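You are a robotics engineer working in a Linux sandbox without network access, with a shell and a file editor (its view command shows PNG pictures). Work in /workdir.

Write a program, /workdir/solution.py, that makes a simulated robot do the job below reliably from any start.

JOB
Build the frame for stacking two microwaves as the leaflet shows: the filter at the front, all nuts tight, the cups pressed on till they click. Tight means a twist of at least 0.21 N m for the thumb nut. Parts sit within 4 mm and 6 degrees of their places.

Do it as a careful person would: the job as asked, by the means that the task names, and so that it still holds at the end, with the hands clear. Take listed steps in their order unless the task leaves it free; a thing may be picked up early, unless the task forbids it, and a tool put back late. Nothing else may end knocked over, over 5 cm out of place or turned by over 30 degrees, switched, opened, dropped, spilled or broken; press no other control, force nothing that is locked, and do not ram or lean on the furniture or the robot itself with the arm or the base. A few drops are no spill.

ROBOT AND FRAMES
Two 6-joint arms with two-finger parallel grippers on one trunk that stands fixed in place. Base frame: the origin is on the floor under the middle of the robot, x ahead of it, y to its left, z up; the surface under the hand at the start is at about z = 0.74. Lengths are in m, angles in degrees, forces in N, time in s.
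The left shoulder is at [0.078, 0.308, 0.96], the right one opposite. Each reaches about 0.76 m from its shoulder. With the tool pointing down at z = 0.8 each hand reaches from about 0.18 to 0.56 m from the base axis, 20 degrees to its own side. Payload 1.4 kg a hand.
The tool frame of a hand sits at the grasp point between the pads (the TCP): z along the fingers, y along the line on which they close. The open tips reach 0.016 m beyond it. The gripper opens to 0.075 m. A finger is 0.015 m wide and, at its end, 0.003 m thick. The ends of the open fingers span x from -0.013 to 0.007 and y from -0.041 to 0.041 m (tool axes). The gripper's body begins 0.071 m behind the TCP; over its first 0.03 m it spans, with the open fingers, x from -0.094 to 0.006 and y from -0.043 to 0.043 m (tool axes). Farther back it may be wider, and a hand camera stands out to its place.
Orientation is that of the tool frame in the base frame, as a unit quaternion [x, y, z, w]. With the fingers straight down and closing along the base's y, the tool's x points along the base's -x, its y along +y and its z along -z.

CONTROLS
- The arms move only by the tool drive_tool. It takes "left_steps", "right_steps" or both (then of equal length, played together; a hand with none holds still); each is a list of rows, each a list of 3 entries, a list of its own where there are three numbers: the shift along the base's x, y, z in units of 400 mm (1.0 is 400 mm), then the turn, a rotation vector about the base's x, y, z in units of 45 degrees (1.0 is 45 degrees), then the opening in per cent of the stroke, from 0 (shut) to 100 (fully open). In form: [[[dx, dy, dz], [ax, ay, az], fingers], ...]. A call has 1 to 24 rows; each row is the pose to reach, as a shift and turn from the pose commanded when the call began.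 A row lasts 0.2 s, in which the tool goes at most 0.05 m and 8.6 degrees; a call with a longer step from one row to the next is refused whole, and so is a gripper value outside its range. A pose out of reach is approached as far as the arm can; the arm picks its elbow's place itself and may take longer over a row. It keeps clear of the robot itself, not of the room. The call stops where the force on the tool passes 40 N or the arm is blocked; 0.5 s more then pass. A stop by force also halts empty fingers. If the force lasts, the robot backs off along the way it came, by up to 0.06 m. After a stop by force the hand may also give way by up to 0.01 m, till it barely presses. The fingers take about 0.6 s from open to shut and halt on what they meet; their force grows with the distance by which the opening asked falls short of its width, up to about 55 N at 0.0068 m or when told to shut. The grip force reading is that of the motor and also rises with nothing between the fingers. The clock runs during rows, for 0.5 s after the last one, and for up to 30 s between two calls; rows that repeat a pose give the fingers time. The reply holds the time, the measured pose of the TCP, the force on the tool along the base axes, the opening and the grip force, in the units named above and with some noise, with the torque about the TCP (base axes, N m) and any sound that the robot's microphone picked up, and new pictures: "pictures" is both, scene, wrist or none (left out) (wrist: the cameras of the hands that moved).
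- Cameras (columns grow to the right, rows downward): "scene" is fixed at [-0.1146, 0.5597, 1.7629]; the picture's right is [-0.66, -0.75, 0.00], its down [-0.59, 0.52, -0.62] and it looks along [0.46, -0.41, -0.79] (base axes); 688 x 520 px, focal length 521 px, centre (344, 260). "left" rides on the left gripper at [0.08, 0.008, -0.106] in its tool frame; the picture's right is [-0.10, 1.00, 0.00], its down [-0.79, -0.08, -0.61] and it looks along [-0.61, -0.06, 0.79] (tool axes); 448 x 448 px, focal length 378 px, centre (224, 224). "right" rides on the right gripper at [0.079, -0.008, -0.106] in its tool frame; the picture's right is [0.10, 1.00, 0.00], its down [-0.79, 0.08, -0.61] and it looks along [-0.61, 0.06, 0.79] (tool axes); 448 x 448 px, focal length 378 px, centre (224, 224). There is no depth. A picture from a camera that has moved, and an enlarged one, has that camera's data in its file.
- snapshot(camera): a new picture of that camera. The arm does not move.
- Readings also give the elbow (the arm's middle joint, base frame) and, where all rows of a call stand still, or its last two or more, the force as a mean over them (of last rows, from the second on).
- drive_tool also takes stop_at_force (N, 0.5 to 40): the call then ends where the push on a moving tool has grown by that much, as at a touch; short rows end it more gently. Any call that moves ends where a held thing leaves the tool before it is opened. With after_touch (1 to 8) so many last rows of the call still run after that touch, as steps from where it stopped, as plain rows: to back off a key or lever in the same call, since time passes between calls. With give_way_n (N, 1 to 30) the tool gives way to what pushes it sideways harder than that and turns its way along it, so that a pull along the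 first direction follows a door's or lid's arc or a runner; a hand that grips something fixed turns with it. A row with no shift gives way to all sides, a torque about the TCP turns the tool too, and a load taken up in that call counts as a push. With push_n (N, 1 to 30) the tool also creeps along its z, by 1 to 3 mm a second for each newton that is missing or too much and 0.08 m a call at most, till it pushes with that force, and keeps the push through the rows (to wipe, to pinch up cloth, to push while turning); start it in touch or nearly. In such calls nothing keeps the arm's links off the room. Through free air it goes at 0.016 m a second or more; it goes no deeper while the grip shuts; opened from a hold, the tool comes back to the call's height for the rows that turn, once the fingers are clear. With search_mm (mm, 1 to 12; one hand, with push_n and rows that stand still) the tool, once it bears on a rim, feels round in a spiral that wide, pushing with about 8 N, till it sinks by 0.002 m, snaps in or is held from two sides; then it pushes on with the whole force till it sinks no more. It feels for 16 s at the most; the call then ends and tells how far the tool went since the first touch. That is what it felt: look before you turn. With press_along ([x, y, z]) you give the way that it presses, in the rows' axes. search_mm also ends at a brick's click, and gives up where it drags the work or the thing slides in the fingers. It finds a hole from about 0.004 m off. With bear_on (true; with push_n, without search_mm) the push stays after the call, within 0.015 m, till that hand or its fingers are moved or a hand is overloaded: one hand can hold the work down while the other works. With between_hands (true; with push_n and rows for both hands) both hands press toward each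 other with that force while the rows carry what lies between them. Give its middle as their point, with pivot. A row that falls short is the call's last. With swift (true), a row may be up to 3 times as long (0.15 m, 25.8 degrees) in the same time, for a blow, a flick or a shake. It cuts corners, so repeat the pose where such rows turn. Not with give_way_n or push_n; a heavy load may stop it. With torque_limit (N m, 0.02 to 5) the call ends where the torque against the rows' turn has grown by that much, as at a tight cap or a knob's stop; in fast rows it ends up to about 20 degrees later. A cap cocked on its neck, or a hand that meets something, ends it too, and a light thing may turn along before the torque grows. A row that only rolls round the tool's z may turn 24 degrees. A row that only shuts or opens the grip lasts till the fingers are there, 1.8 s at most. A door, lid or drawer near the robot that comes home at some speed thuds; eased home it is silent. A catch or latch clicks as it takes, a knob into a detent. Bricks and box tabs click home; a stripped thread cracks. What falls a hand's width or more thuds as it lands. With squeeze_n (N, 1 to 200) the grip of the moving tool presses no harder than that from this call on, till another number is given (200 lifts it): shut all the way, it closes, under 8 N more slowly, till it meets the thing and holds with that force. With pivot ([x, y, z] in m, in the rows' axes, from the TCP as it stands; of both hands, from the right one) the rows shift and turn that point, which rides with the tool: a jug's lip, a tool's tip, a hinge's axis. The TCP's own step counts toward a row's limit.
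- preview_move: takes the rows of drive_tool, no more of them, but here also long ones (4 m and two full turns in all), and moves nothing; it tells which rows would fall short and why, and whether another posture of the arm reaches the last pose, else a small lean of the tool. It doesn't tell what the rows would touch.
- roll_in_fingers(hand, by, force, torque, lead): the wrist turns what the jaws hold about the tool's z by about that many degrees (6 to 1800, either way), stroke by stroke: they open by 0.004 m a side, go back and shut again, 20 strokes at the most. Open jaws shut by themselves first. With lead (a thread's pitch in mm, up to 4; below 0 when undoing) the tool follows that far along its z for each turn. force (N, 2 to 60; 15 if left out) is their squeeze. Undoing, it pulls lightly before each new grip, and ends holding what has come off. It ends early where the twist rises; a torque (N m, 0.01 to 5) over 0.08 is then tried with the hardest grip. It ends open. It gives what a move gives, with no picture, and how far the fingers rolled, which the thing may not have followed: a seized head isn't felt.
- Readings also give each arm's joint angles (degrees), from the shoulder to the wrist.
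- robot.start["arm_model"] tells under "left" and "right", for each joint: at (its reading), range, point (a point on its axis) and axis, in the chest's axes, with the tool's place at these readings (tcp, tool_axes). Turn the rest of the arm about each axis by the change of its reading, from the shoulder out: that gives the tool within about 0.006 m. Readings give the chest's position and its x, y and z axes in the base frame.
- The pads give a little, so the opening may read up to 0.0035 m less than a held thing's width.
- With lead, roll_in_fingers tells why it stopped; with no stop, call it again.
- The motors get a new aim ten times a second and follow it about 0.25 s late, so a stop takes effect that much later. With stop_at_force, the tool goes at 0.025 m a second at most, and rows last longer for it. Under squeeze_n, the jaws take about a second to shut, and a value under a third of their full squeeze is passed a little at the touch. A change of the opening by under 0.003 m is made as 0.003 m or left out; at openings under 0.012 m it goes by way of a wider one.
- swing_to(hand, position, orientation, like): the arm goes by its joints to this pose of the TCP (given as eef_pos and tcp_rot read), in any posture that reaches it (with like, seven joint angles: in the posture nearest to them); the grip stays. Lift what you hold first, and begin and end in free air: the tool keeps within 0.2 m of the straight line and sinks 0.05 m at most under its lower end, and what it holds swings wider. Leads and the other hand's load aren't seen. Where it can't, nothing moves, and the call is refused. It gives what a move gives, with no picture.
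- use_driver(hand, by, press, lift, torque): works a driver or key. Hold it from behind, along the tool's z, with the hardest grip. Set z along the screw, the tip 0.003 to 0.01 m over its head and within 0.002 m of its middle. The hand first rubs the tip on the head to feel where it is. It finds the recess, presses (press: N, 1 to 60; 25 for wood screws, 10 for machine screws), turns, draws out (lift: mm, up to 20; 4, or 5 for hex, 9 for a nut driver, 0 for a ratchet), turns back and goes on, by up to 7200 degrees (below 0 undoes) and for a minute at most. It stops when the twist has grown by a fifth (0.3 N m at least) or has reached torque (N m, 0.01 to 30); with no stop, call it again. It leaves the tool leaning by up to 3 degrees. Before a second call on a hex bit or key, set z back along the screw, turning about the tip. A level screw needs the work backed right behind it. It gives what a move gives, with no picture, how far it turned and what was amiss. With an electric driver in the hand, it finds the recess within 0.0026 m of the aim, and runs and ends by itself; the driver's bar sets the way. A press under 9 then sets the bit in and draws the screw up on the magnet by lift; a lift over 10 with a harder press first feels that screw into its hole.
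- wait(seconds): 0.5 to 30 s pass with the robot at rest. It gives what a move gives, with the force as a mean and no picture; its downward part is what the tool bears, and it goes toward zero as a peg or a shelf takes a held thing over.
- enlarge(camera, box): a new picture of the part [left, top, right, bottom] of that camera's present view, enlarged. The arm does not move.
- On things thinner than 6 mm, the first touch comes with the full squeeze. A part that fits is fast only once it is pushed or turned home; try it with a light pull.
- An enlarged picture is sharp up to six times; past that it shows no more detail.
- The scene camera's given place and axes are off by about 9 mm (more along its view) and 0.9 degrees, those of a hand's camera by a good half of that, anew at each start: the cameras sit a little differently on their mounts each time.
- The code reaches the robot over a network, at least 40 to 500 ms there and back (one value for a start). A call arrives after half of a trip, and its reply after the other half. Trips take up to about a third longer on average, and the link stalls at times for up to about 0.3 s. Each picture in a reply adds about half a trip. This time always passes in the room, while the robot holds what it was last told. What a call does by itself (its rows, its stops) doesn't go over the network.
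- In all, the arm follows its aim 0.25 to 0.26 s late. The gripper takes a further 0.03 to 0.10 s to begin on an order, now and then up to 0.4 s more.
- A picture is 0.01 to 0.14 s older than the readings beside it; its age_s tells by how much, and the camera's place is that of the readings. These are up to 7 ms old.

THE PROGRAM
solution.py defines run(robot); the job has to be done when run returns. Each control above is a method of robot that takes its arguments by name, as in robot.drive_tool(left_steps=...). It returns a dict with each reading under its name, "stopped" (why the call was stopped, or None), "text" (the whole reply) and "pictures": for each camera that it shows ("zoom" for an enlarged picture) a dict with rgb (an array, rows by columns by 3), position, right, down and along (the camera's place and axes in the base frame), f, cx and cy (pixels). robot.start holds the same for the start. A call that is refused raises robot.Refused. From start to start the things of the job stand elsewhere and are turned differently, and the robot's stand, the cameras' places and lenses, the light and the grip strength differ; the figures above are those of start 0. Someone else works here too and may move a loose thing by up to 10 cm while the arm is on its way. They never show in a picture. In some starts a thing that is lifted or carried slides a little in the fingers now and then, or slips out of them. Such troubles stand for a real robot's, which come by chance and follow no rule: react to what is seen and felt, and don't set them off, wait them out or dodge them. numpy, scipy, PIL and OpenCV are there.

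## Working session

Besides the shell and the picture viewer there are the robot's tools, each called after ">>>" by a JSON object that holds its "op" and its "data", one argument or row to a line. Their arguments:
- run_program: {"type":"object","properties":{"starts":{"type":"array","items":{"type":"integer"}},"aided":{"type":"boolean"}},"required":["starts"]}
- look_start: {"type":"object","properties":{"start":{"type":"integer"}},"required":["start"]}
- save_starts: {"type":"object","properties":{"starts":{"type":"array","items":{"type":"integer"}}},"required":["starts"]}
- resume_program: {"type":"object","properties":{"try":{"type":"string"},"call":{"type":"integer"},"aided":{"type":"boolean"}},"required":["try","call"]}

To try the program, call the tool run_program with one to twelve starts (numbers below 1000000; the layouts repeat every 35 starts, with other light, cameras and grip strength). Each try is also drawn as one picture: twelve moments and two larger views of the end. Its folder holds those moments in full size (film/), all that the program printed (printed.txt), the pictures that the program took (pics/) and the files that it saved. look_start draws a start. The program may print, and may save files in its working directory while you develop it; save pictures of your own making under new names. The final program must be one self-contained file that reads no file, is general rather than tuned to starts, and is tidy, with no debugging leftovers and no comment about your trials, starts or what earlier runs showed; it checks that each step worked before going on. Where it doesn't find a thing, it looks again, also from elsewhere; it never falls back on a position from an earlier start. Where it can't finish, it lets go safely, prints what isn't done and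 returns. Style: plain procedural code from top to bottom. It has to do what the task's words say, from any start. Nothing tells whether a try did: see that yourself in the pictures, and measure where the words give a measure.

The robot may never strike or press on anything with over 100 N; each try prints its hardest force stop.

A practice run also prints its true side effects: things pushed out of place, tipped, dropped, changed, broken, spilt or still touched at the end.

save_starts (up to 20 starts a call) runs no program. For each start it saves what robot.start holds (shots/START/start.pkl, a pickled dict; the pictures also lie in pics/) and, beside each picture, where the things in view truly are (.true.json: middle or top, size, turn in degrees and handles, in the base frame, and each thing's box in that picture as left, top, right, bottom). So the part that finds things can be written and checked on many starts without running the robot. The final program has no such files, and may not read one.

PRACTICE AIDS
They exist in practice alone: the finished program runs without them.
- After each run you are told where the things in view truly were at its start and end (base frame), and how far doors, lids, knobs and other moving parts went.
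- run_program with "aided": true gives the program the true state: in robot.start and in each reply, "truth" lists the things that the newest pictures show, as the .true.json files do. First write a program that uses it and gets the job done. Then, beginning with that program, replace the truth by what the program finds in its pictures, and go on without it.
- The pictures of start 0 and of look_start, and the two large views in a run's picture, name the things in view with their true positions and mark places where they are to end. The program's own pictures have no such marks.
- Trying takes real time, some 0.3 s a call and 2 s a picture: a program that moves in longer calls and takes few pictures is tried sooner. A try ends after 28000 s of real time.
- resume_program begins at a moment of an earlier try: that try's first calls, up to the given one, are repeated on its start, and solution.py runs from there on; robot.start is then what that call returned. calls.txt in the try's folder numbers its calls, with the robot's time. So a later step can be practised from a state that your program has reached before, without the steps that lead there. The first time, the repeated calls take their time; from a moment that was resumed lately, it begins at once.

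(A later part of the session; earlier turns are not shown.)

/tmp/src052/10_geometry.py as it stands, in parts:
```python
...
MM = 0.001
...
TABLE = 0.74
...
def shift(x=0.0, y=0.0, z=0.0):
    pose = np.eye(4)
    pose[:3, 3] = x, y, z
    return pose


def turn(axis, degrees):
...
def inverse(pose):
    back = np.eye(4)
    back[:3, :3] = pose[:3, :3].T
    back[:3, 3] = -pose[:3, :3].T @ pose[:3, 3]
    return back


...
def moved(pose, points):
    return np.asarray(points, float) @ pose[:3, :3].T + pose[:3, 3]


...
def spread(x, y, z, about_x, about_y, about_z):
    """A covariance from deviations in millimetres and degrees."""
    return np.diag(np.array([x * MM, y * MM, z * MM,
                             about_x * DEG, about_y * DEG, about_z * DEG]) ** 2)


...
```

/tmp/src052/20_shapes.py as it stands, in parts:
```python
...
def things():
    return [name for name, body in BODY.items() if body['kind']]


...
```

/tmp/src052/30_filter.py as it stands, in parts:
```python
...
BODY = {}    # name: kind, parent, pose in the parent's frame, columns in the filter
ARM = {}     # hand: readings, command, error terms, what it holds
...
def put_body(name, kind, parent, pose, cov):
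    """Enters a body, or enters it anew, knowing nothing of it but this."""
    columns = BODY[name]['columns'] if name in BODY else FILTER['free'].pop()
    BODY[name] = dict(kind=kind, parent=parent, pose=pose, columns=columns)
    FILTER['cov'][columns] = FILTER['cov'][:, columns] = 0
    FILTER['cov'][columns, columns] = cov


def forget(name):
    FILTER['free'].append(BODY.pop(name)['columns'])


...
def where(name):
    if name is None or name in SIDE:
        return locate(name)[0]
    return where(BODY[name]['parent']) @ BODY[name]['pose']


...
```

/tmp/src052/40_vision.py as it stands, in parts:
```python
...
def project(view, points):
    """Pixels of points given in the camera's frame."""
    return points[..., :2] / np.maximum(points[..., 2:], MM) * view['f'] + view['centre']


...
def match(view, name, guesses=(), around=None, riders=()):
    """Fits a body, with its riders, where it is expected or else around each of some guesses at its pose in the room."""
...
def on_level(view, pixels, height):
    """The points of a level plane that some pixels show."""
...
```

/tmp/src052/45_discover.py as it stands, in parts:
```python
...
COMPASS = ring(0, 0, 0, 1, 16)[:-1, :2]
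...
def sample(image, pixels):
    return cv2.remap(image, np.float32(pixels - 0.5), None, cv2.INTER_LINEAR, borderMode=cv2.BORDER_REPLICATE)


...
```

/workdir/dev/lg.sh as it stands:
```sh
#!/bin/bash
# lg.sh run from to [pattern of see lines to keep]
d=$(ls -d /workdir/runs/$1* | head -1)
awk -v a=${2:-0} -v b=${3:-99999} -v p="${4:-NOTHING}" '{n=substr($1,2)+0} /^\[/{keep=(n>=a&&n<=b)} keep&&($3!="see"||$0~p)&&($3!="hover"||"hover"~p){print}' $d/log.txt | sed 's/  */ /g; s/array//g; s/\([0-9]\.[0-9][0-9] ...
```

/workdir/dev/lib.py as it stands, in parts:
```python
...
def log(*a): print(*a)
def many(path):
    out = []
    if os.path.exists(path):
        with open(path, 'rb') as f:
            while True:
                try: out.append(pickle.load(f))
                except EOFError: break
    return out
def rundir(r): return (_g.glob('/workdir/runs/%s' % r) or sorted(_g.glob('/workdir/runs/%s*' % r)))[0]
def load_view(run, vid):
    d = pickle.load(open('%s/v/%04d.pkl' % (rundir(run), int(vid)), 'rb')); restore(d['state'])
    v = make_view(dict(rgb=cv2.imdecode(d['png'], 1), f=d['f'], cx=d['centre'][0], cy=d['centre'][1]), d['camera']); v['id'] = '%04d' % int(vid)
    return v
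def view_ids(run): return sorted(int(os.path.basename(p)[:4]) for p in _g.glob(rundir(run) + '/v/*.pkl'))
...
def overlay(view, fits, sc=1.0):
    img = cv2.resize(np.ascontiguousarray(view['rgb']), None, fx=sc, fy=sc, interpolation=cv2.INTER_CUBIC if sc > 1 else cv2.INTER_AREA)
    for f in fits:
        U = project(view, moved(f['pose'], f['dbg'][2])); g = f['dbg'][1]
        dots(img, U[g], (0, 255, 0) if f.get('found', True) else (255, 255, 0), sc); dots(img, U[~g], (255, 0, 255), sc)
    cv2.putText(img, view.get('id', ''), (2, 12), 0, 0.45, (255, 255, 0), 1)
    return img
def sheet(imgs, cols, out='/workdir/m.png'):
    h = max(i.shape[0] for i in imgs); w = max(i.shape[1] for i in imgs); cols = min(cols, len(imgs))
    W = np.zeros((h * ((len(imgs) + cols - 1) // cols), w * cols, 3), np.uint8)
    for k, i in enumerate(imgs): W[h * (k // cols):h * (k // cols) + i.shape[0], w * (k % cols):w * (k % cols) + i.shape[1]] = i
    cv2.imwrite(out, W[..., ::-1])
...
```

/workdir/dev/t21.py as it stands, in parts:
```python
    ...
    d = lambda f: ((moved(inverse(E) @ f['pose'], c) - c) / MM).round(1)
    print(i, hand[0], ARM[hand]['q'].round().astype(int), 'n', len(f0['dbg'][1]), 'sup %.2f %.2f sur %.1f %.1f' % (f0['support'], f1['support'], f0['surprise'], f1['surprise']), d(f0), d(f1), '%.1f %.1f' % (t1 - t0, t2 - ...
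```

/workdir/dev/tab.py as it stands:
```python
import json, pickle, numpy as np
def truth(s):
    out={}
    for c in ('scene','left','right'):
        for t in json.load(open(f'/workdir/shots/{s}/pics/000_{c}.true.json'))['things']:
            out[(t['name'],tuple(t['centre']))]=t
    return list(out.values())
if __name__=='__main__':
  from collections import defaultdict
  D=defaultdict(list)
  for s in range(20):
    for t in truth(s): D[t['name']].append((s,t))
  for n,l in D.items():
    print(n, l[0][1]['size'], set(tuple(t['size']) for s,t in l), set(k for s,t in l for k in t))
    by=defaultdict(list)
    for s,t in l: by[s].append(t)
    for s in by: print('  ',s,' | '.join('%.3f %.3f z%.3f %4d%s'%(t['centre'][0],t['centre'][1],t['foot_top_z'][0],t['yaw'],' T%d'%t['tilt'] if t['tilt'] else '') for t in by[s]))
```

View /workdir/m.png

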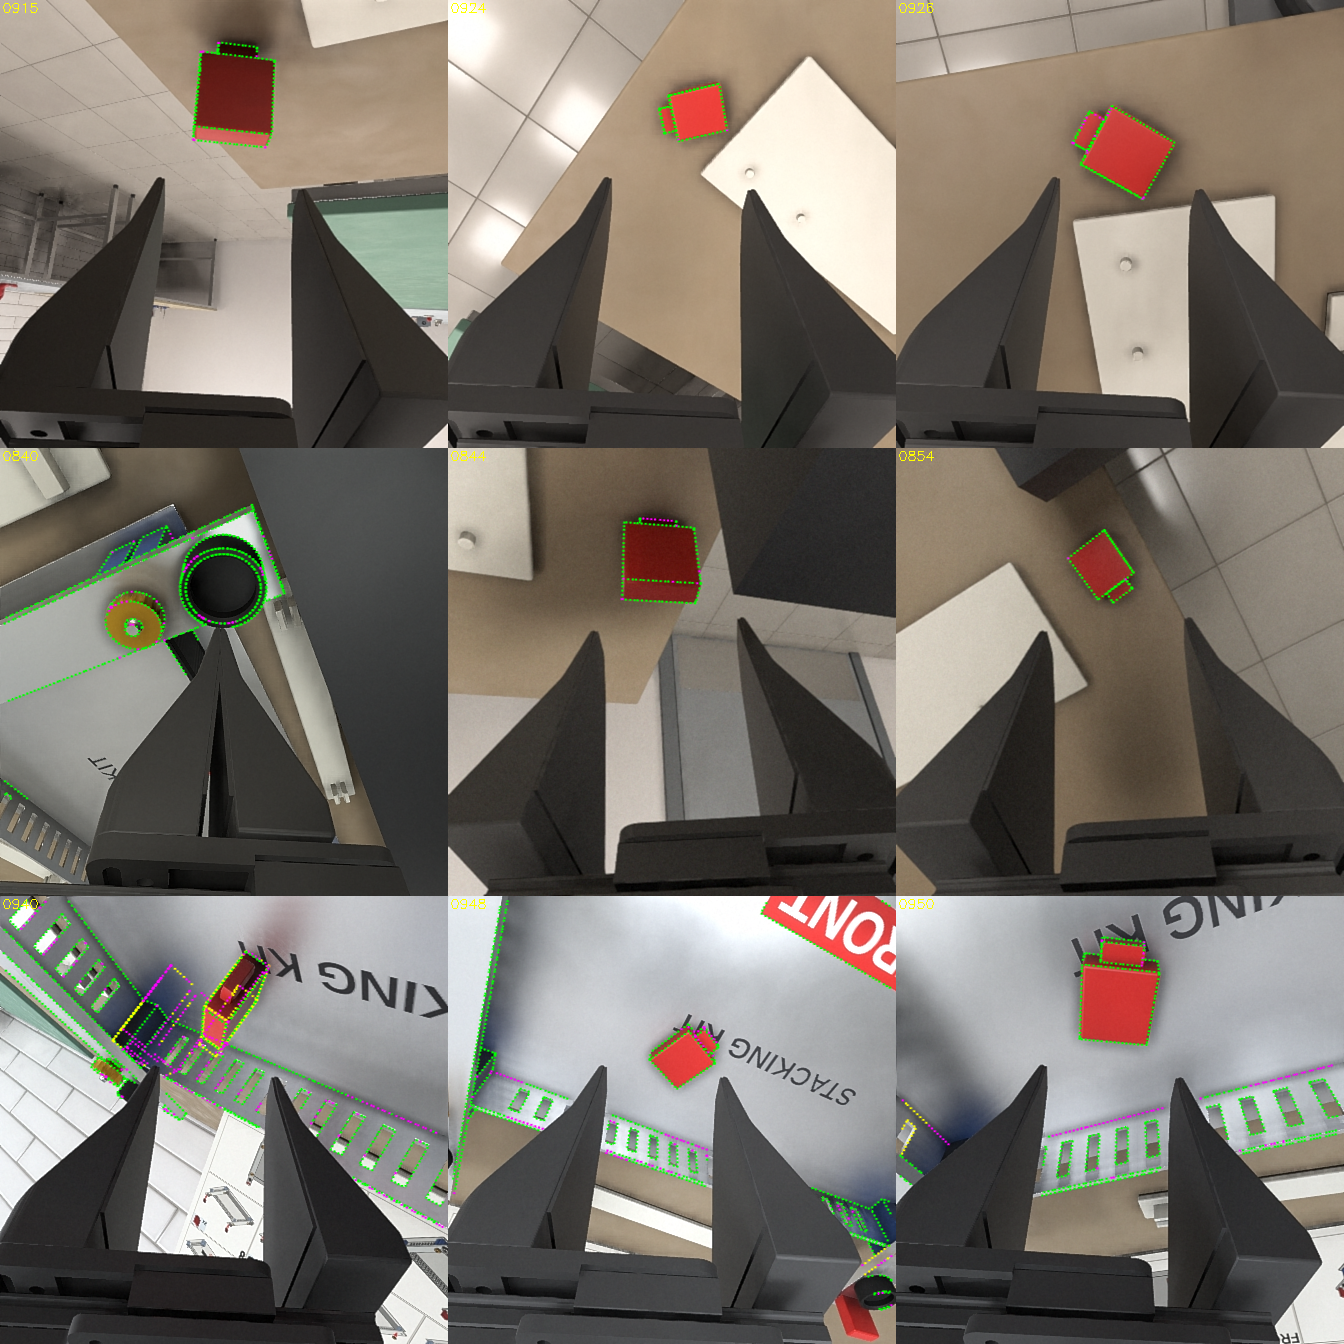

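```bash
cd /workdir; python3 - <<'E'
exec(open('/workdir/dev/lib.py').read())
import re,glob
for f in sorted(glob.glob('runs/0[45]*_start*/log.txt')):
    for line in open(f):
        m=re.match(r'\[(\d+) .*REPLY.*\((\w+) hand\): the held thing left',line)
        if m:
            run=f.split('/')[1]; n=int(m.group(1)); hand=m.group(2)
            try:
                cs={c['n']:c for c in many(rundir(run)+'/calls.pkl')}
            except Exception as e:
                print(run,'nopkl'); continue
            print(run,n,hand,[ '%.1f/%.0f'%(cs[k]['arms'][hand]['opening']/MM,cs[k]['arms'][hand]['squeeze']) for k in range(n-1,n+3) if k in cs], cs[n]['arms'][hand].get('held'))
E
bash dev/lg.sh 052_start49 636 668 | cut -c1-200 | head -40; bash dev/lg.sh 052_start45 540 600 | cut -c1-200 | head -50
```

```text
041_start37 83 left ['39.6/30', '19.8/0', '0.0/37', '0.0/37'] pillar 4
041_start41 158 right ['40.8/26', '10.4/0', '0.0/41', '0.0/41'] pillar 4
046_start37 896 left ['50.4/0', '0.0/34', '0.0/34', '0.0/35'] None
046_start37 905 left ['50.0/0', '26.6/14', '26.6/14', '38.5/0'] None
046_start39 489 left ['3.2/30', '0.0/21', '0.0/20', '0.0/21'] None
047_start42 142 right ['39.8/30', '21.8/0', '0.0/38', '0.0/37'] pillar 2
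048_start37 104 left ['40.0/28', '15.5/0', '0.0/33', '0.0/32'] pillar 3
048_start41 225 right ['39.6/31', '23.2/0', '0.0/41', '0.0/41'] pillar 4
050_start45 1023 right ['39.0/22', '15.4/0', '0.0/0', '0.0/0'] stop 1
050_start47 792 left ['36.9/3', '13.7/0', '0.0/19', '0.0/20'] cup 4
050_start49 739 right ['29.0/16', '0.0/12', '0.0/11', '0.0/11'] nut 1
050_start53 106 left ['39.6/28', '4.0/0', '0.0/32', '0.0/32'] pillar 3
052_start45 548 left ['28.8/16', '0.0/14', '0.0/14', '0.0/14'] nut 4
052_start49 659 right ['29.4/16', '17.5/1', '17.1/16', '15.0/16'] nut 1
[636 1513s] CHECKPOINT 14 nut real 2924
[636 1513s] grasp nut 1 24 0.9 ('right', 'steep 7', 29, 'lean 0', ([-1., 0., 14.]), ([-24., 39., 104., 31., 90., -14.]))
[638 1519s] grasp nut 1 24 0.5 ('right', 'steep 6', 29, 'lean 0', ([-0., 0., 14.]), ([-24., 40., 102., 32., 92., -1.]))
[640 1522s] grasp nut 1 24 0.7 ('right', 'steep 2', 29, 'lean 0', ([-1., -0., 14.]), ([-27., 44., 97., 38., 91., 19.]))
[642 1526s] grasp nut 1 24 0.5 ('right', 'steep 7', 28, 'lean 0', ([-0., 0., 14.]), ([-26., 39., 104., 31., 90., 10.]))
[648 1541s] closed nut 1 30.1 of 27.6 15.8 (-1.52 -0.83 2.28 | 0.21 -0.12 0.37)
[649 1543s] lifted [-5.17 1.85 -6.43] [-0.88 -0.35 -2.58] [ 1.4 -1.5 -1.7]
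[652 1549s] FOLLOW right 150.0 0.96 n 296 sur 3.7 (-0.61 -1.01 1.53 | 0.21 0.12 0.20)
[654 1553s] at [[-3.2, -2.0, 18.4]] [-0.4 -0.4 0.5]
[659 1566s] REPLY drive_tool stopped in row 6 (right hand): the held thing left the tool; the commanded pose is now the measured one ['stopped in row 
[659 1566s] SETBACK a nut slipped out of the fingers
[662 1572s] grasp nut 1 24 5.5 ('right', 'steep 23', 28, 'lean 0', ([-2., 0., 21.]), ([ 46., 32., 116., 15., 105., 6.]))
[663 1576s] REPLY drive_tool None ['heard: thud, thud, thud']
[664 1577s] SETBACK a nut is not where it was
[541 1040s] grasp nut 4 24 0.4 ('left', 'steep 1', 28, 'lean 0', ([ 0., 0., 14.]), ([-46., 39., 104., 38., 90., 11.]))
[545 1048s] closed nut 4 28.8 of 27.6 16.6 (1.20 -0.67 2.88 | -0.05 0.28 -0.02)
[546 1050s] lifted [-3.71 -0.62 -6.98] [ 0.64 -1.87 -4.32] [-0.7 0.2 -2.4]
[548 1054s] REPLY drive_tool stopped in row 5 (left hand): the held thing left the tool; the commanded pose is now the measured one ['stopped in row 5
[548 1054s] SETBACK a nut slipped out of the fingers
[551 1058s] grasp nut 4 24 0.6 ('left', 'steep 8', 28, 'lean 0', ([-0., -0., 14.]), ([-25., 28., 124., 23., 95., 18.]))
[553 1062s] grasp nut 4 24 3.5 ('left', 'steep 30', 29, 'lean 0', ([ 2., 0., 16.]), ([-37., 55., 87., 65., 76., 29.]))
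[555 1067s] grasp nut 4 24 0.5 ('left', 'steep 4', 29, 'lean 0', ([ 0., 0., 14.]), ([-29., 36., 111., 38., 89., 22.]))
[557 1071s] grasp nut 4 24 2.1 ('left', 'steep 34', 29, 'lean 0', ([-1., -0., 12.]), ([-15., 17., 145., -4., 117., 54.]))
[559 1075s] SETBACK a nut is not where it was
[561 1080s] grasp nut 4 24 0.5 ('left', 'steep 2', 29, 'lean 0', ([-0., 0., 14.]), ([-28., 35., 114., 34., 90., 26.]))
[563 1083s] grasp nut 4 24 5.2 ('left', 'steep 42', 28, 'lean 0', ([ 2., 0., 20.]), ([-44., 62., 81., 71., 64., 22.]))
[565 1088s] grasp nut 4 24 0.6 ('left', 'steep 8', 29, 'lean 0', ([ 0., 0., 14.]), ([-37., 30., 121., 32., 83., 64.]))
[567 1092s] grasp nut 4 24 4.7 ('left', 'steep 35', 29, 'lean 0', ([-2., 0., 21.]), ([-10., 24., 129., 25., 125., 76.]))
[569 1097s] grasp nut 4 24 0.6 ('left', 'steep 4', 29, 'lean 0', ([ 0., 0., 14.]), ([-28., 30., 121., 26., 93., 35.]))
[571 1101s] grasp nut 4 24 3.5 ('left', 'steep 31', 28, 'lean 0', ([ 2., -0., 16.]), ([-40., 54., 91., 61., 71., 33.]))
[573 1105s] SETBACK a nut is out of reach
[575 1109s] grasp nut 4 24 0.5 ('left', 'steep 4', 28, 'lean 0', ([-0., 0., 14.]), ([-24., 30., 119., 27., 90., -5.]))
[577 1112s] SETBACK a nut is not where it was
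[579 1115s] grasp nut 4 24 0.5 ('left', 'steep 3', 28, 'lean 0', ([-0., 0., 14.]), ([-26., 31., 119., 28., 91., 13.]))
[581 1119s] grasp nut 4 24 5.4 ('left', 'steep 32', 29, 'lean 0', ([ 4., -0., 14.]), ([-38., 58., 84., 67., 75., 26.]))
[583 1125s] grasp nut 4 24 0.5 ('left', 'steep 2', 28, 'lean 0', ([ 0., -0., 14.]), ([-31., 29., 121., 29., 90., 47.]))
[585 1129s] grasp nut 4 24 3.6 ('left', 'steep 35', 29, 'lean 0', ([ 2., 0., 16.]), ([-42., 57., 88., 65., 69., 35.]))
[587 1133s] grasp nut 4 24 0.5 ('left', 'steep 2', 28, 'lean 0', ([ 0., -0., 14.]), ([-33., 29., 121., 29., 89., 52.]))
[589 1137s] grasp nut 4 24 2.6 ('left', 'steep 35', 28, 'lean 0', ([-1., 0., 16.]), ([-12., 24., 134., 15., 124., 66.]))
[595 1153s] closed nut 4 28.8 of 27.6 16.7 (-0.12 -1.30 3.68 | 0.05 -0.02 -0.16)
[596 1155s] lifted [-3.48 -0.92 -5.78] [ 0.74 3.38 -4.19] [-0.8 -1.6 -2. ]
[597 1156s] SETBACK the nut in the hand cannot be made out
[599 1161s] SETBACK the nut in the hand cannot be made out
```

```bash
cd /workdir; python3 - <<'E'
exec(open('/workdir/dev/lib.py').read())
imgs=[]
run='052_start45'
ids=[i for i in view_ids(run) if 549<=i<=603]
print(ids)
for i in [551,553,555,557,563,565,567,585,589,597,599,601]:
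    if i in ids:
        v=load_view(run,i); imgs.append(overlay(v, many('%s/v/%04d.fit' % (rundir(run), i)), 0.9))
sheet(imgs,4)
E
cat dev/t59.py; sed -n '/^def match/,/^def sight/p' src/40_vision.py; sed -n '/^def fit_edges/,/^def /p' src/40_vision.py; grep -n "nut" src/20_shapes.py
```

```text
[551, 553, 555, 557, 559, 561, 563, 565, 567, 569, 571, 573, 575, 577, 579, 581, 583, 585, 587, 589, 597, 599, 601, 603]
import sys, time
exec(open('/workdir/dev/lib.py').read())
run = sys.argv[1]; imgs = []
for i in sys.argv[2:]:
    v = load_view(run, i); f = [f for f in many('%s/v/%04d.fit' % (rundir(run), int(i))) if f['kind'] == 'nut'][0]
    pose = where(v['camera']) @ f['pose']
    for a in ARM.values(): a['held'] = None
    for n in things():
        if BODY[n]['kind'] == 'nut' and np.linalg.norm((where(n) - pose)[:3, 3]) < 0.02: forget(n)
    put_body('nut 9', 'nut', None, pose, spread(5, 5, 5, 25, 25, 8)); t0 = time.time()
    guesses = [pose @ turn(2, a) @ turn(0, t) for a in range(0, 360, 45) for t in (18, 36)]
    g = match(v, 'nut 9', guesses, spread(1, 1, 1, 5, 5, 1))
    P = where(v['camera']) @ g['pose']; hand = v['camera'].split()[0]
    print(i, '%.2f -> %.2f' % (f['support'], g['support']), pose[:3, 2].round(2), P[:3, 2].round(2), 'in tool', (inverse(where(hand)) @ P)[:3, 2].round(2), '%.1f s' % (time.time() - t0))
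    im = overlay(v, [g], 3); c = (project(v, g['pose'][:3, 3]) * 3).astype(int); imgs.append(im[max(0, c[1] - 170):c[1] + 170, max(0, c[0] - 170):c[0] + 170])
sheet(imgs, 3)
def match(view, name, guesses=(), around=None, riders=()):
    """Fits a body, with its riders, where it is expected or else around each of some guesses at its pose in the room."""
    camera = where(view['camera'])
    expected = inverse(camera) @ where(name)
    cov = doubt(name, view['camera']) + spread(0.05, 0.05, 0.05, 0.02, 0.02, 0.02)
    starts = []
    for pose in [inverse(camera) @ guess for guess in guesses] or [expected]:
        starts += [pose] + search_edges(view, [name, *riders], pose, around if guesses else cov)
    fits = [fit_edges(view, [name, *riders], pose, expected, cov) for pose in starts]
    return max(filter(None, fits), key=lambda fit: fit['support'] - 0.002 * fit['surprise'] ** 2, default=None)


def sight(view, name, guesses=(), around=None, support=0.5):
def fit_edges(view, names, pose, expected, cov):
    """Refines a pose in the camera's frame; gives it with the picture's information and its support."""
    prior = np.linalg.inv(cov)
    size = SHAPE[BODY[names[0]]['kind']]['size']
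    points, tangents, groups = edge_samples(view, names, pose)
    if len(points) < 12:
        return None
    member = groups[:, None] == np.unique(groups)
    unsure = np.where(np.unique(groups) >= 500, 0.4 * MM, 0.1 * MM)
    for reach, tolerance in ((4, 1.5), (3, 1.0), (2, 0.7)):
        pixels, normals, rates = edge_geometry(view, pose, points, tangents)
        gaps, strength = nearest_edges(view, pixels, normals, reach)
        bias = 0.2 ** 2 + (unsure * view['f'] / np.linalg.norm(moved(pose, points), axis=1).mean()) ** 2
        offset = untwist(inverse(expected) @ pose)
        step = np.zeros(6)
        for _ in range(3):
            left = gaps - rates[:, :6] @ step
            weights = (strength > 1.2) / (0.25 ** 2 + (1.5 / (strength + 1e-3)) ** 2) / (1 + (left / tolerance) ** 2) ** 2
            table = np.c_[rates, gaps]
            shared = (member * weights[:, None]).T @ table
            normal = (table.T * weights) @ table - (shared.T / (1 / bias + weights @ member)) @ shared
            normal -= np.outer(normal[:, 6], normal[6]) / (normal[6, 6] + (size / (0.3 * MM)) ** 2)
            information, pull = normal[:6, :6], normal[:6, 7] + normal[:6, :6] @ offset
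            step = np.linalg.solve(information + prior, pull) - offset
        pose = pose @ twist(step)
    left = gaps - rates[:, :6] @ step
    good = (strength > 1.5) & (np.abs(left) < 0.8 + member @ np.sqrt(bias))
    blur = np.linalg.inv(np.eye(6) + information @ spread(0.08, 0.08, 0.08, *[0.15 * MM / size / DEG] * 3))
    offset = offset + step
    shares = (member @ member.sum(axis=0)) ** (-0.5 * (BODY[names[0]]['kind'] == 'filter'))
    return dict(pose=pose, information=blur @ information, pull=blur @ (pull - information @ offset),
                support=np.average(good, weights=shares), count=len(good),
                surprise=math.sqrt(offset @ prior @ offset),
                dbg=(pixels + normals * gaps[:, None], good, points, groups, left, strength, normals))  #dbg


def match(view, name, guesses=(), around=None, riders=()):
104:def nut_shape():
126:    'nut': nut_shape(), 'cup': cup_shape(), 'stop': stop_shape(),
```

View /workdir/m.png

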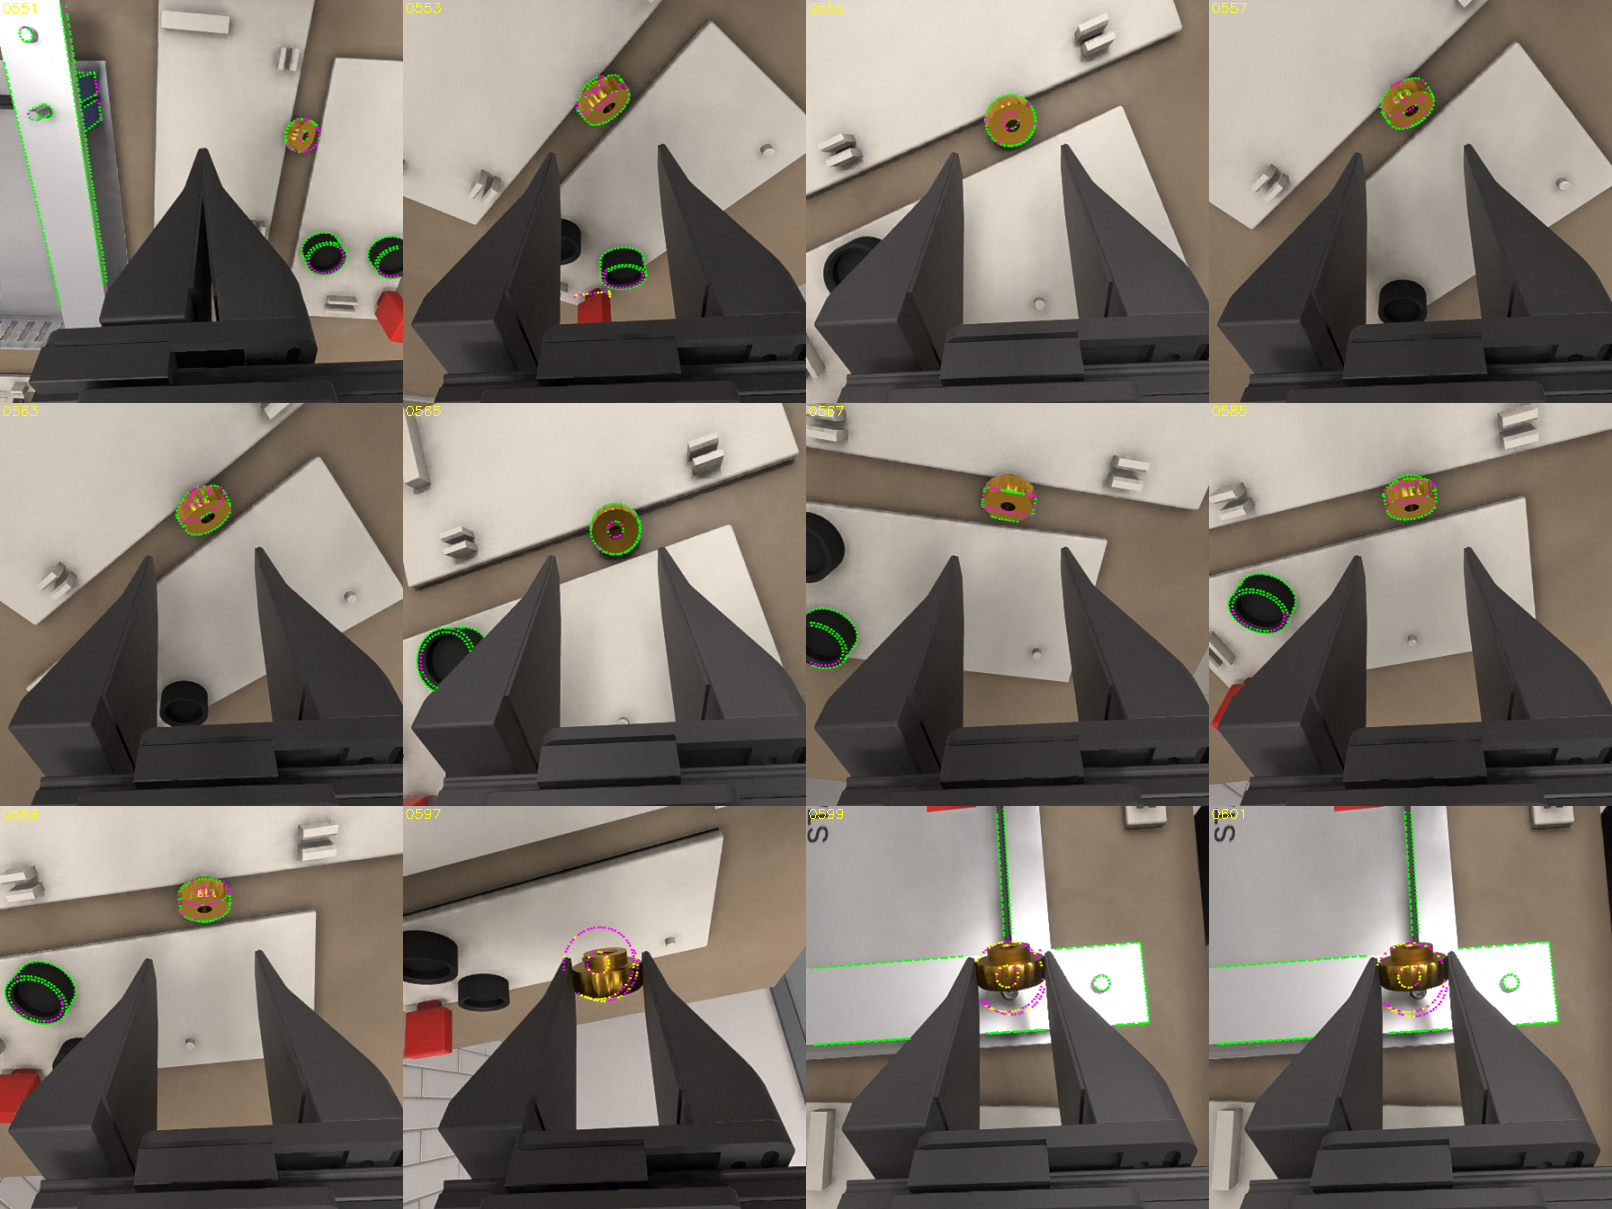

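```bash
cd /workdir; sed -n '/^def nut_shape/,/^def stop_shape/p' src/20_shapes.py; sed -n '/^def colour_mask/,/^def /p;/^def edge_samples/,/^def edge_geometry/p;/^def search_edges/,/^def fit_edges/p;/^def sight/,$p' src/40_vision.py; cat dev/t54.py
```

```text
def nut_shape():
    edges = [ring(0, 0, 7.25, 14), ring(0, 0, 7.25, 4.35), ring(0, 0, -2.75, 14.2), ring(0, 0, -7.25, 8),
             ring(0, 0, -7.25, 4.35)]
    return shape([drum(0, 0, (-2.75, 7.25), 14.3), drum(0, 0, (-7.25, -2.75), 8)], edges,
                 [(0, 0, -2.5, 7, 14.4)], mass=0.02)


def cup_shape():
    edges = [ring(0, 0, -9, 20), ring(0, 0, 9, 20), ring(0, 0, 9, 17.45)]
    return shape([drum(0, 0, (-9, 9), 20)], edges, [(0, 0, -9, 9, 20)], mass=0.02)


def stop_shape():
def edge_samples(view, names, pose):
    """The samples of some bodies that move as one, in the frame of the first."""
    samples = []
    for number, name in enumerate(names):
        own = inverse(where(names[0])) @ where(name)
        points, tangents, groups = own_samples(view, name, pose @ own)
        samples.append((moved(own, points), tangents @ own[:3, :3].T, groups + 1000 * number))
    return [np.concatenate(column) for column in zip(*samples)]


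def edge_geometry(view, pose, points, tangents):
def search_edges(view, names, pose, cov):
    """A few good poses within a covariance of this one: many random starts are drawn to the nearest edges."""
    points, tangents, groups = edge_samples(view, names, pose)
    if len(points) < 12:
        return []
    pick = np.argsort(RANDOM.random(len(points)) * np.sqrt(np.bincount(groups)[groups]))[:120]
    points = points[pick]
    _, normals, rates = edge_geometry(view, pose, points, tangents[pick])
    rates = rates[:, :6]
    width = math.sqrt(np.trace(rates.T @ rates @ cov) / len(points))
    if width < 0.7:
        return []
    direction = np.round(np.arctan2(normals[:, 1], normals[:, 0]) / math.pi * 12).astype(int) % 12
    outer = (rates[:, :, None] * rates[:, None, :]).reshape(-1, 36)
    prior = np.linalg.inv(cov)
    count = int(np.clip(60 * width, 80, 1200))
    twists = RANDOM.normal(size=(count, 6)) @ np.linalg.cholesky(cov).T * 1.2
    scales = 2 * max(width / 2, 1) ** RANDOM.random((count, 1))
    for step in range(13):
        turned = pose[:3, :3] @ Rotation.from_rotvec(twists[:, 3:]).as_matrix()
        seen = points @ turned.transpose(0, 2, 1) + moved(pose, twists[:, :3])[:, None]
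        pixels = project(view, seen)
        column, row = np.moveaxis(np.clip(pixels, 0, view['size'] - 1).astype(int), 2, 0)
        gaps = edge_map(view)[direction, row, column] - pixels
        squares = np.sum(gaps ** 2, axis=2)
        scores = np.mean(1 / (1 + squares / (2.5 if step > 7 else 6)), axis=1)
        order = np.argsort(0.003 * np.sum((twists @ prior) * twists, axis=1) - scores)
        if step == 12:
            break
        weights = 0.3 / scales ** 2 / (1 + squares / scales ** 2) ** 2
        normal = (weights @ outer).reshape(-1, 6, 6) + 2 * prior
        gradient = (weights * np.sum(gaps * normals, axis=2)) @ rates - twists @ prior * (step > 3)
        twists = twists + np.linalg.solve(normal, gradient[:, :, None])[:, :, 0]
        scales = np.maximum(scales * 0.7, 1.5)
        if step in (3, 5, 7):
            twists, scales = twists[order[:len(order) // 3 + 8]], scales[order[:len(order) // 3 + 8]]
    best = []
    for six in twists[order]:
        if all(np.abs(rates @ (six - other)).max() > 2.5 for other in best):
            best.append(six)
    return [pose @ twist(six) for six in best[:3]]


def fit_edges(view, names, pose, expected, cov):
def sight(view, name, guesses=(), around=None, support=0.5):
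    """Measures a body in a picture: True if it is found, False if not, None if it is out of view."""
    fit = match(view, name, guesses, around)
    found = fit and bool(fit['support'] >= support and fit['surprise'] < 6)
    dbg_sight(view, name, fit, found)  #dbg
    if found:
        fuse(name, view['camera'], fit['pose'], fit['information'], fit['pull'])
    return found


def colour_mask(view, colour):
def colour_mask(view, colour):
    """Where the picture shows a colour, with the holes in coloured things filled."""
    """Where the picture shows a colour, with the holes in coloured things filled."""
    if colour not in view:
    if colour not in view:
        red, green, blue = np.moveaxis(cv2.GaussianBlur(view['rgb'].astype(np.float32), (0, 0), 0.8) + 4, 2, 0)
        red, green, blue = np.moveaxis(cv2.GaussianBlur(view['rgb'].astype(np.float32), (0, 0), 0.8) + 4, 2, 0)
        masks = dict(red=(red > 2.1 * green) & (red > 2.1 * blue) & (green < 1.35 * blue) & (red > 50),
        masks = dict(red=(red > 2.1 * green) & (red > 2.1 * blue) & (green < 1.35 * blue) & (red > 50),
                     blue=(blue > 1.45 * red) & (blue > 1.2 * green) & (blue > 24),
                     blue=(blue > 1.45 * red) & (blue > 1.2 * green) & (blue > 24),
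                     orange=(red > 0.97 * green) & (green > 1.44 * blue) & (red > 50),
                     orange=(red > 0.97 * green) & (green > 1.44 * blue) & (red > 50),
                     black=np.maximum(red, np.maximum(green, blue)) < max(62, 0.48 * np.median(red[:len(red) // 3])))
                     black=np.maximum(red, np.maximum(green, blue)) < max(62, 0.48 * np.median(red[:len(red) // 3])))
        mask = cv2.morphologyEx(np.uint8(masks[colour]), cv2.MORPH_CLOSE, np.ones((5, 5), np.uint8))
        mask = cv2.morphologyEx(np.uint8(masks[colour]), cv2.MORPH_CLOSE, np.ones((5, 5), np.uint8))
        if colour == 'blue':
        if colour == 'blue':
            mask |= cv2.morphologyEx(mask, cv2.MORPH_CLOSE, np.ones((21, 21), np.uint8)) & (blue + 8 > red)
            mask |= cv2.morphologyEx(mask, cv2.MORPH_CLOSE, np.ones((21, 21), np.uint8)) & (blue + 8 > red)
        if colour != 'black':
        if colour != 'black':
            cv2.drawContours(mask, cv2.findContours(mask, cv2.RETR_EXTERNAL, cv2.CHAIN_APPROX_SIMPLE)[0], -1, 1, -1)
            cv2.drawContours(mask, cv2.findContours(mask, cv2.RETR_EXTERNAL, cv2.CHAIN_APPROX_SIMPLE)[0], -1, 1, -1)
        view[colour] = np.float32(mask)
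        view[colour] = np.float32(mask)
    return view[colour]
    return view[colour]




def on_level(view, pixels, height):
def on_level(view, pixels, height):
    """The points of a level plane that some pixels show."""
    camera = where(view['camera'])
    pixels = np.atleast_2d(pixels)
    rays = np.c_[(pixels - view['centre']) / view['f'], np.ones(len(pixels))] @ camera[:3, :3].T
    return camera[:3, 3] + rays * (height - camera[2, 3]) / np.minimum(rays[:, 2:], -1e-3)


import sys, time
exec(open('/workdir/dev/lib.py').read())
v = load_view(sys.argv[1], sys.argv[2])
for n in sys.argv[4:]: forget(n.replace('_', ' '))
review(v, [sys.argv[3]])
for n in things():
    if BODY[n]['kind'] == sys.argv[3]: print(n, BODY[n]['parent'], (on_plate(n)[:3, 3] / MM).round(), on_plate(n)[2, :3].round(2))
sheet([overlay(v, v.get('fits', []), 1.5)], 1)
```

```bash
cd /workdir; cat > dev/t60.py <<'E'
import sys, time
exec(open('/workdir/dev/lib.py').read())
def bore_shown(view, pose):
    up = math.copysign(7.25 * MM, inverse(pose)[2, 3])
    tones = sample(view['tones'], project(view, moved(pose, np.c_[COMPASS, np.zeros(16)] * np.array([2.2, 6.3])[:, None, None] * MM + (0, 0, up))))[..., 0]
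    return np.clip(2 - 2 * np.median(tones[0]) / (np.percentile(tones[1], 25) + 1), 0, 1)
AXES = [turn(2, yaw) @ turn(0, tilt) for tilt in (20, 35, 50) for yaw in range(0, 360, 30)]
imgs = []
for run, ids in (('052_start45', [551, 553, 555, 557, 563, 565, 567, 585, 589]), ('052_start49', [638, 640, 642]), ('052_start47', [558]), ('052_start45', [541])):
  for i in ids:
    v = load_view(run, i); f = [f for f in many('%s/v/%04d.fit' % (rundir(run), int(i))) if f['kind'] == 'nut']
    if not f: continue
    f = f[-1]
    pose = where(v['camera']) @ f['pose']
    for a in ARM.values(): a['held'] = None
    for n in things():
        if BODY[n]['kind'] == 'nut' and np.linalg.norm((where(n) - pose)[:3, 3]) < 0.02: forget(n)
    t0 = time.time(); res = []
    mid = on_level(v, project(v, f['pose'][:3, 3]), TABLE + 0.012)[0]
    for ax in AXES:
        g0 = shift(*mid) @ ax
        if 'nut 9' in BODY: forget('nut 9')
        put_body('nut 9', 'nut', None, g0, spread(5, 5, 5, 8, 8, 8))
        g = match(v, 'nut 9', [g0], spread(1, 1, 1, 3, 3, 1))
        if g: res.append((g['support'] + 0.15 * bore_shown(v, g['pose']), g['support'], bore_shown(v, g['pose']), g))
    res.sort(key=lambda r: -r[0])
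    print(run, i, 'was %.2f bore %.2f' % (f['support'], bore_shown(v, f['pose'])), pose[:3, 2].round(2), '|', [('%.2f %.2f' % r[1:3], (where(v['camera']) @ r[3]['pose'])[:3, 2].round(2).tolist()) for r in res[:3]], '%.1f s' % (time.time() - t0))
    g = res[0][3]
    im = overlay(v, [g], 3); c = (project(v, g['pose'][:3, 3]) * 3).astype(int); imgs.append(im[max(0, c[1] - 140):c[1] + 140, max(0, c[0] - 140):c[0] + 140])
sheet(imgs, 5)
E
python3 dev/t60.py
```

```text
052_start45 551 was 0.61 bore 0.03 [-0.17 -0.21  0.96] | [('0.81 1.00', [0.02, 0.65, 0.76]), ('0.65 1.00', [-0.09, 0.3, 0.95]), ('0.65 1.00', [-0.08, 0.31, 0.95])] 0.7 s
052_start45 553 was 0.61 bore 0.00 [0.35 0.94 0.01] | [('0.91 1.00', [0.02, 0.65, 0.76]), ('0.86 1.00', [0.01, 0.64, 0.76]), ('0.57 1.00', [-0.22, 0.61, 0.76])] 0.9 s
052_start45 555 was 0.76 bore 0.39 [0.05 0.05 1.  ] | [('0.97 1.00', [0.01, 0.66, 0.76]), ('0.94 1.00', [0.01, 0.65, 0.76]), ('0.92 1.00', [0.02, 0.66, 0.75])] 0.9 s
052_start45 557 was 0.72 bore 0.00 [-0.29 -0.9   0.31] | [('0.91 1.00', [0.02, 0.64, 0.76]), ('0.90 1.00', [0.02, 0.64, 0.76]), ('0.89 1.00', [0.02, 0.64, 0.76])] 0.9 s
052_start45 563 was 0.61 bore 0.00 [ 0.25  0.95 -0.2 ] | [('0.96 1.00', [0.02, 0.65, 0.76]), ('0.93 1.00', [0.02, 0.65, 0.76]), ('0.79 1.00', [0.05, 0.62, 0.78])] 0.9 s
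052_start45 565 was 0.86 bore 0.77 [-0.07  0.25  0.97] | [('0.96 0.88', [0.03, 0.65, 0.76]), ('0.93 0.88', [0.03, 0.65, 0.76]), ('0.90 0.88', [0.02, 0.65, 0.76])] 0.9 s
052_start45 567 was 0.61 bore 0.00 [-0.04 -0.97 -0.22] | [('0.51 1.00', [-0.0, 0.33, 0.94]), ('0.51 1.00', [-0.07, 0.28, 0.96]), ('0.49 1.00', [-0.07, 0.32, 0.94])] 0.9 s
052_start45 585 was 0.64 bore 0.00 [ 0.15  0.99 -0.09] | [('0.91 1.00', [0.02, 0.64, 0.77]), ('0.63 1.00', [0.03, 0.6, 0.8]), ('0.57 1.00', [0.2, 0.56, 0.8])] 1.0 s
052_start45 589 was 0.62 bore 0.00 [-0.12 -0.98  0.18] | [('0.95 1.00', [0.02, 0.64, 0.76]), ('0.94 1.00', [0.02, 0.64, 0.77]), ('0.68 1.00', [0.08, 0.59, 0.8])] 0.9 s
052_start49 638 was 0.78 bore 1.00 [-0.2   0.12  0.97] | [('0.92 1.00', [-0.7, -0.0, 0.72]), ('0.90 1.00', [-0.46, 0.0, 0.89]), ('0.87 1.00', [-0.7, -0.02, 0.71])] 1.0 s
052_start49 640 was 0.69 bore 1.00 [-0.2   0.22  0.96] | [('0.95 1.00', [-0.71, -0.03, 0.7]), ('0.92 1.00', [-0.71, -0.01, 0.7]), ('0.83 1.00', [-0.71, 0.02, 0.7])] 1.1 s
052_start49 642 was 0.67 bore 1.00 [-0.22  0.12  0.97] | [('0.95 1.00', [-0.72, -0.02, 0.7]), ('0.95 1.00', [-0.71, -0.02, 0.71]), ('0.91 1.00', [-0.7, -0.03, 0.71])] 1.0 s
052_start47 558 was 0.92 bore 1.00 [ 0. -0.  1.] | [('0.93 1.00', [0.0, -0.0, 1.0]), ('0.92 1.00', [0.0, 0.0, 1.0]), ('0.91 1.00', [0.0, -0.0, 1.0])] 1.0 s
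052_start45 541 was 0.87 bore 0.06 [-0.01  0.    1.  ] | [('0.92 0.06', [0.01, -0.0, 1.0]), ('0.91 0.06', [0.0, -0.0, 1.0]), ('0.89 0.06', [-0.01, 0.01, 1.0])] 1.0 s
```

View /workdir/m.png

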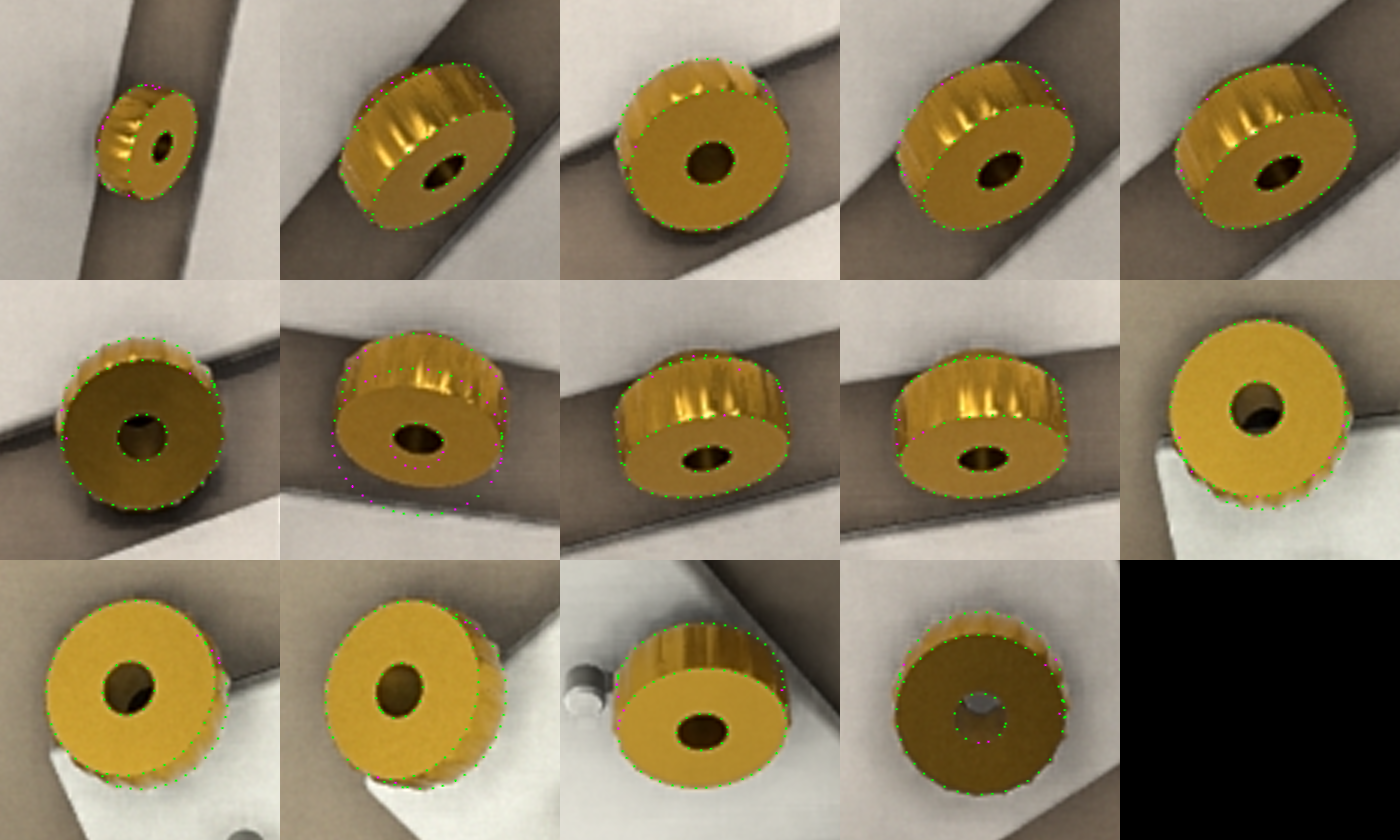

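```bash
cd /workdir; grep -h "closed nut" runs/0[45]*_start*/log.txt | awk '{print $6}' | sort -n | uniq -c | tr '\n' ';'; echo; grep "closed nut" runs/0[45]*_start*/log.txt | awk '$6>29.55 || $6<28' | cut -c1-140; cat dev/ed.py; bash dev/lg.sh 052_start38 395 470 | cut -c1-170 | grep -v "steer\|beyond" | head -60
```

```text
      2 28.4;     10 28.6;      5 28.7;     16 28.8;      5 28.9;     20 29.0;     11 29.1;     25 29.2;     10 29.3;      2 29.4;      1 30.1;      1 30.4;      1 35.2;      1 35.5;
runs/050_start41/log.txt:[697 1552s] closed nut 1 35.2 of 28.6 15.6 (1.01 -1.82 2.29 | 0.35 0.20 -0.09)
runs/050_start47/log.txt:[462 880s] closed nut 3 35.5 of 27.6 15.9 (0.21 -4.10 1.88 | 0.81 0.01 -0.07)
runs/050_start49/log.txt:[713 1733s] closed nut 1 30.4 of 27.6 16.0 (-2.97 -0.50 -1.18 | 0.18 -0.57 -0.30)
runs/052_start49/log.txt:[648 1541s] closed nut 1 30.1 of 27.6 15.8 (-1.52 -0.83 2.28 | 0.21 -0.12 0.37)
def sub(path, old, new):
    path = '/workdir/src/' + path if '/' not in path else path
    s = open(path).read(); assert s.count(old) == 1, (path, old, s.count(old)); open(path, 'w').write(s.replace(old, new))
def swap(path, name, new):
    """Replaces a whole top-level function."""
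    import re
    path = '/workdir/src/' + path; s = open(path).read()
    m = re.search(r'^def %s\(.*?(?=^\S|\Z)' % name, s[:], re.S | re.M)
    a = s.index('def %s(' % name); m = re.search(r'\n\n\n(?=\S)|\n*\Z', s[a:])
    open(path, 'w').write(s[:a] + new.strip('\n') + s[a + m.start():] if new else s[:a] + s[a + m.end():])
[395 797s] at [[0.2, 2.1, 48.4], [2.6, 1.6, 67.8]] [0.6 1.3 2.7]
[397 800s] at [[-0.0, 1.9, 46.5], [2.4, 1.5, 65.9]] [0.7 1. 2.7]
[399 802s] at [[-0.2, 1.8, 45.7], [2.3, 1.4, 65.0]] [-0.5 1.9 3.7]
[401 805s] at [[0.0, 1.9, 42.3], [2.4, 1.4, 61.6]] [-0.1 1.7 3.5]
[416 823s] at [[-4.9, -7.6, 30.6], [-1.2, -7.8, 43.6]] [-1.9 -2. -0.9]
[417 825s] SETBACK a filter does not go in
[422 832s] at [[-0.5, 0.5, 66.2], [-3.4, 0.5, 67.9]] [ 0.4 0.8 -0.1]
[426 840s] at [[0.8, 3.0, 47.6], [-0.0, 2.6, 66.7]] [0.6 0.4 0.8]
[428 843s] at [[1.0, 3.1, 47.3], [0.2, 2.7, 66.3]] [-0.1 1.1 2. ]
[430 845s] at [[0.7, 3.0, 47.0], [0.5, 2.6, 66.2]] [1.3 3. 2.6]
[432 848s] at [[1.4, 2.9, 44.5], [1.5, 2.4, 64.3]] [1.6 1.8 1.5]
[437 857s] FOLLOW left 150.0 0.87 n 904 sur 2.4 (-1.63 -0.92 -0.85 | 0.22 0.17 -0.25)
[439 860s] at [[2.8, -17.5, 79.6], [0.7, -21.1, 24.8]] [1.4 3.4 1.6]
[440 862s] SETBACK a filter does not go in
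[451 885s] FOLLOW left 150.0 0.88 n 946 sur 0.8 (1.12 1.11 0.36 | -0.04 -0.01 0.19)
[451 885s] at [[0.8, -20.1, 79.0], [0.3, -20.4, 63.9]] [-0.1 0.7 3.3]
[458 899s] at [[0.3, -0.4, 67.9], [-0.3, -0.7, 50.7]] [-0.4 1.3 0.5]
[463 905s] FOLLOW left 150.0 0.89 n 897 sur 0.4 (-0.53 -0.44 0.09 | -0.04 0.05 -0.02)
[463 905s] at [[-1.1, 1.3, 65.3], [1.0, 1.1, 50.3]] [ 0. -0.1 -0.5]
[468 911s] at [[3.0, 2.3, 63.4], [1.2, 2.1, 50.2]] [ 0.4 1.2 -0.2]
```

```bash
cd /workdir; bash dev/lg.sh 052_start38 376 417 | cut -c1-190 | head -70; grep -c "filter does not go in" runs/05[02]_start*/log.txt | grep -v ":0"
```

```text
[378 770s] closed filter 1 2.3 of 3.0 58.0 (-0.86 0.61 -0.79 | 0.02 -0.10 0.01)
[378 770s] draw out 0.0 0.03 1 [-0.00 -0.00 0. ]
[380 773s] lifted [-1.91 -3.01 -9.81] [-0.24 -1.08 -3.38] [-0.5 -0.5 -3.3]
[386 782s] at [[2.3, 0.0, 72.5], [1.5, 0.0, 70.3]] [0.2 1.5 0.8]
[390 791s] beyond -2.0
[390 791s] steer [-2.1 -0.3] [54.8 73. ]
[391 792s] steer [-0.9 0.3] [53. 71.8]
[392 793s] steer [-0.9 0.4] [53.2 71.4]
[393 794s] steer [-0.2 -1.5] [52. 70.8]
[395 797s] at [[0.2, 2.1, 48.4], [2.6, 1.6, 67.8]] [0.6 1.3 2.7]
[397 800s] at [[-0.0, 1.9, 46.5], [2.4, 1.5, 65.9]] [0.7 1. 2.7]
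[397 800s] beyond -2.1
[397 800s] steer [-0.2 -2.3] [46.5 65.9]
[399 802s] at [[-0.2, 1.8, 45.7], [2.3, 1.4, 65.0]] [-0.5 1.9 3.7]
[401 805s] at [[0.0, 1.9, 42.3], [2.4, 1.4, 61.6]] [-0.1 1.7 3.5]
[401 805s] beyond 1.6
[402 806s] beyond 1.5
[405 811s] beyond 1.1
[406 812s] beyond 0.8
[407 813s] beyond 0.5
[408 814s] steer [ 0.2 -1.2] [28.4 49.5]
[409 815s] steer [ 0.2 -1.2] [28.4 49.5]
[410 816s] steer [1.1 0.6] [28.5 48.9]
[411 818s] steer [0.8 1. ] [28.2 49.2]
[412 818s] steer [0.9 1.1] [28.1 49.1]
[413 820s] steer [0.6 0.8] [28.1 49. ]
[416 823s] at [[-4.9, -7.6, 30.6], [-1.2, -7.8, 43.6]] [-1.9 -2. -0.9]
[417 825s] SETBACK a filter does not go in
runs/050_start41/log.txt:1
runs/050_start51/log.txt:12
runs/052_start38/log.txt:4
runs/052_start52/log.txt:1
```

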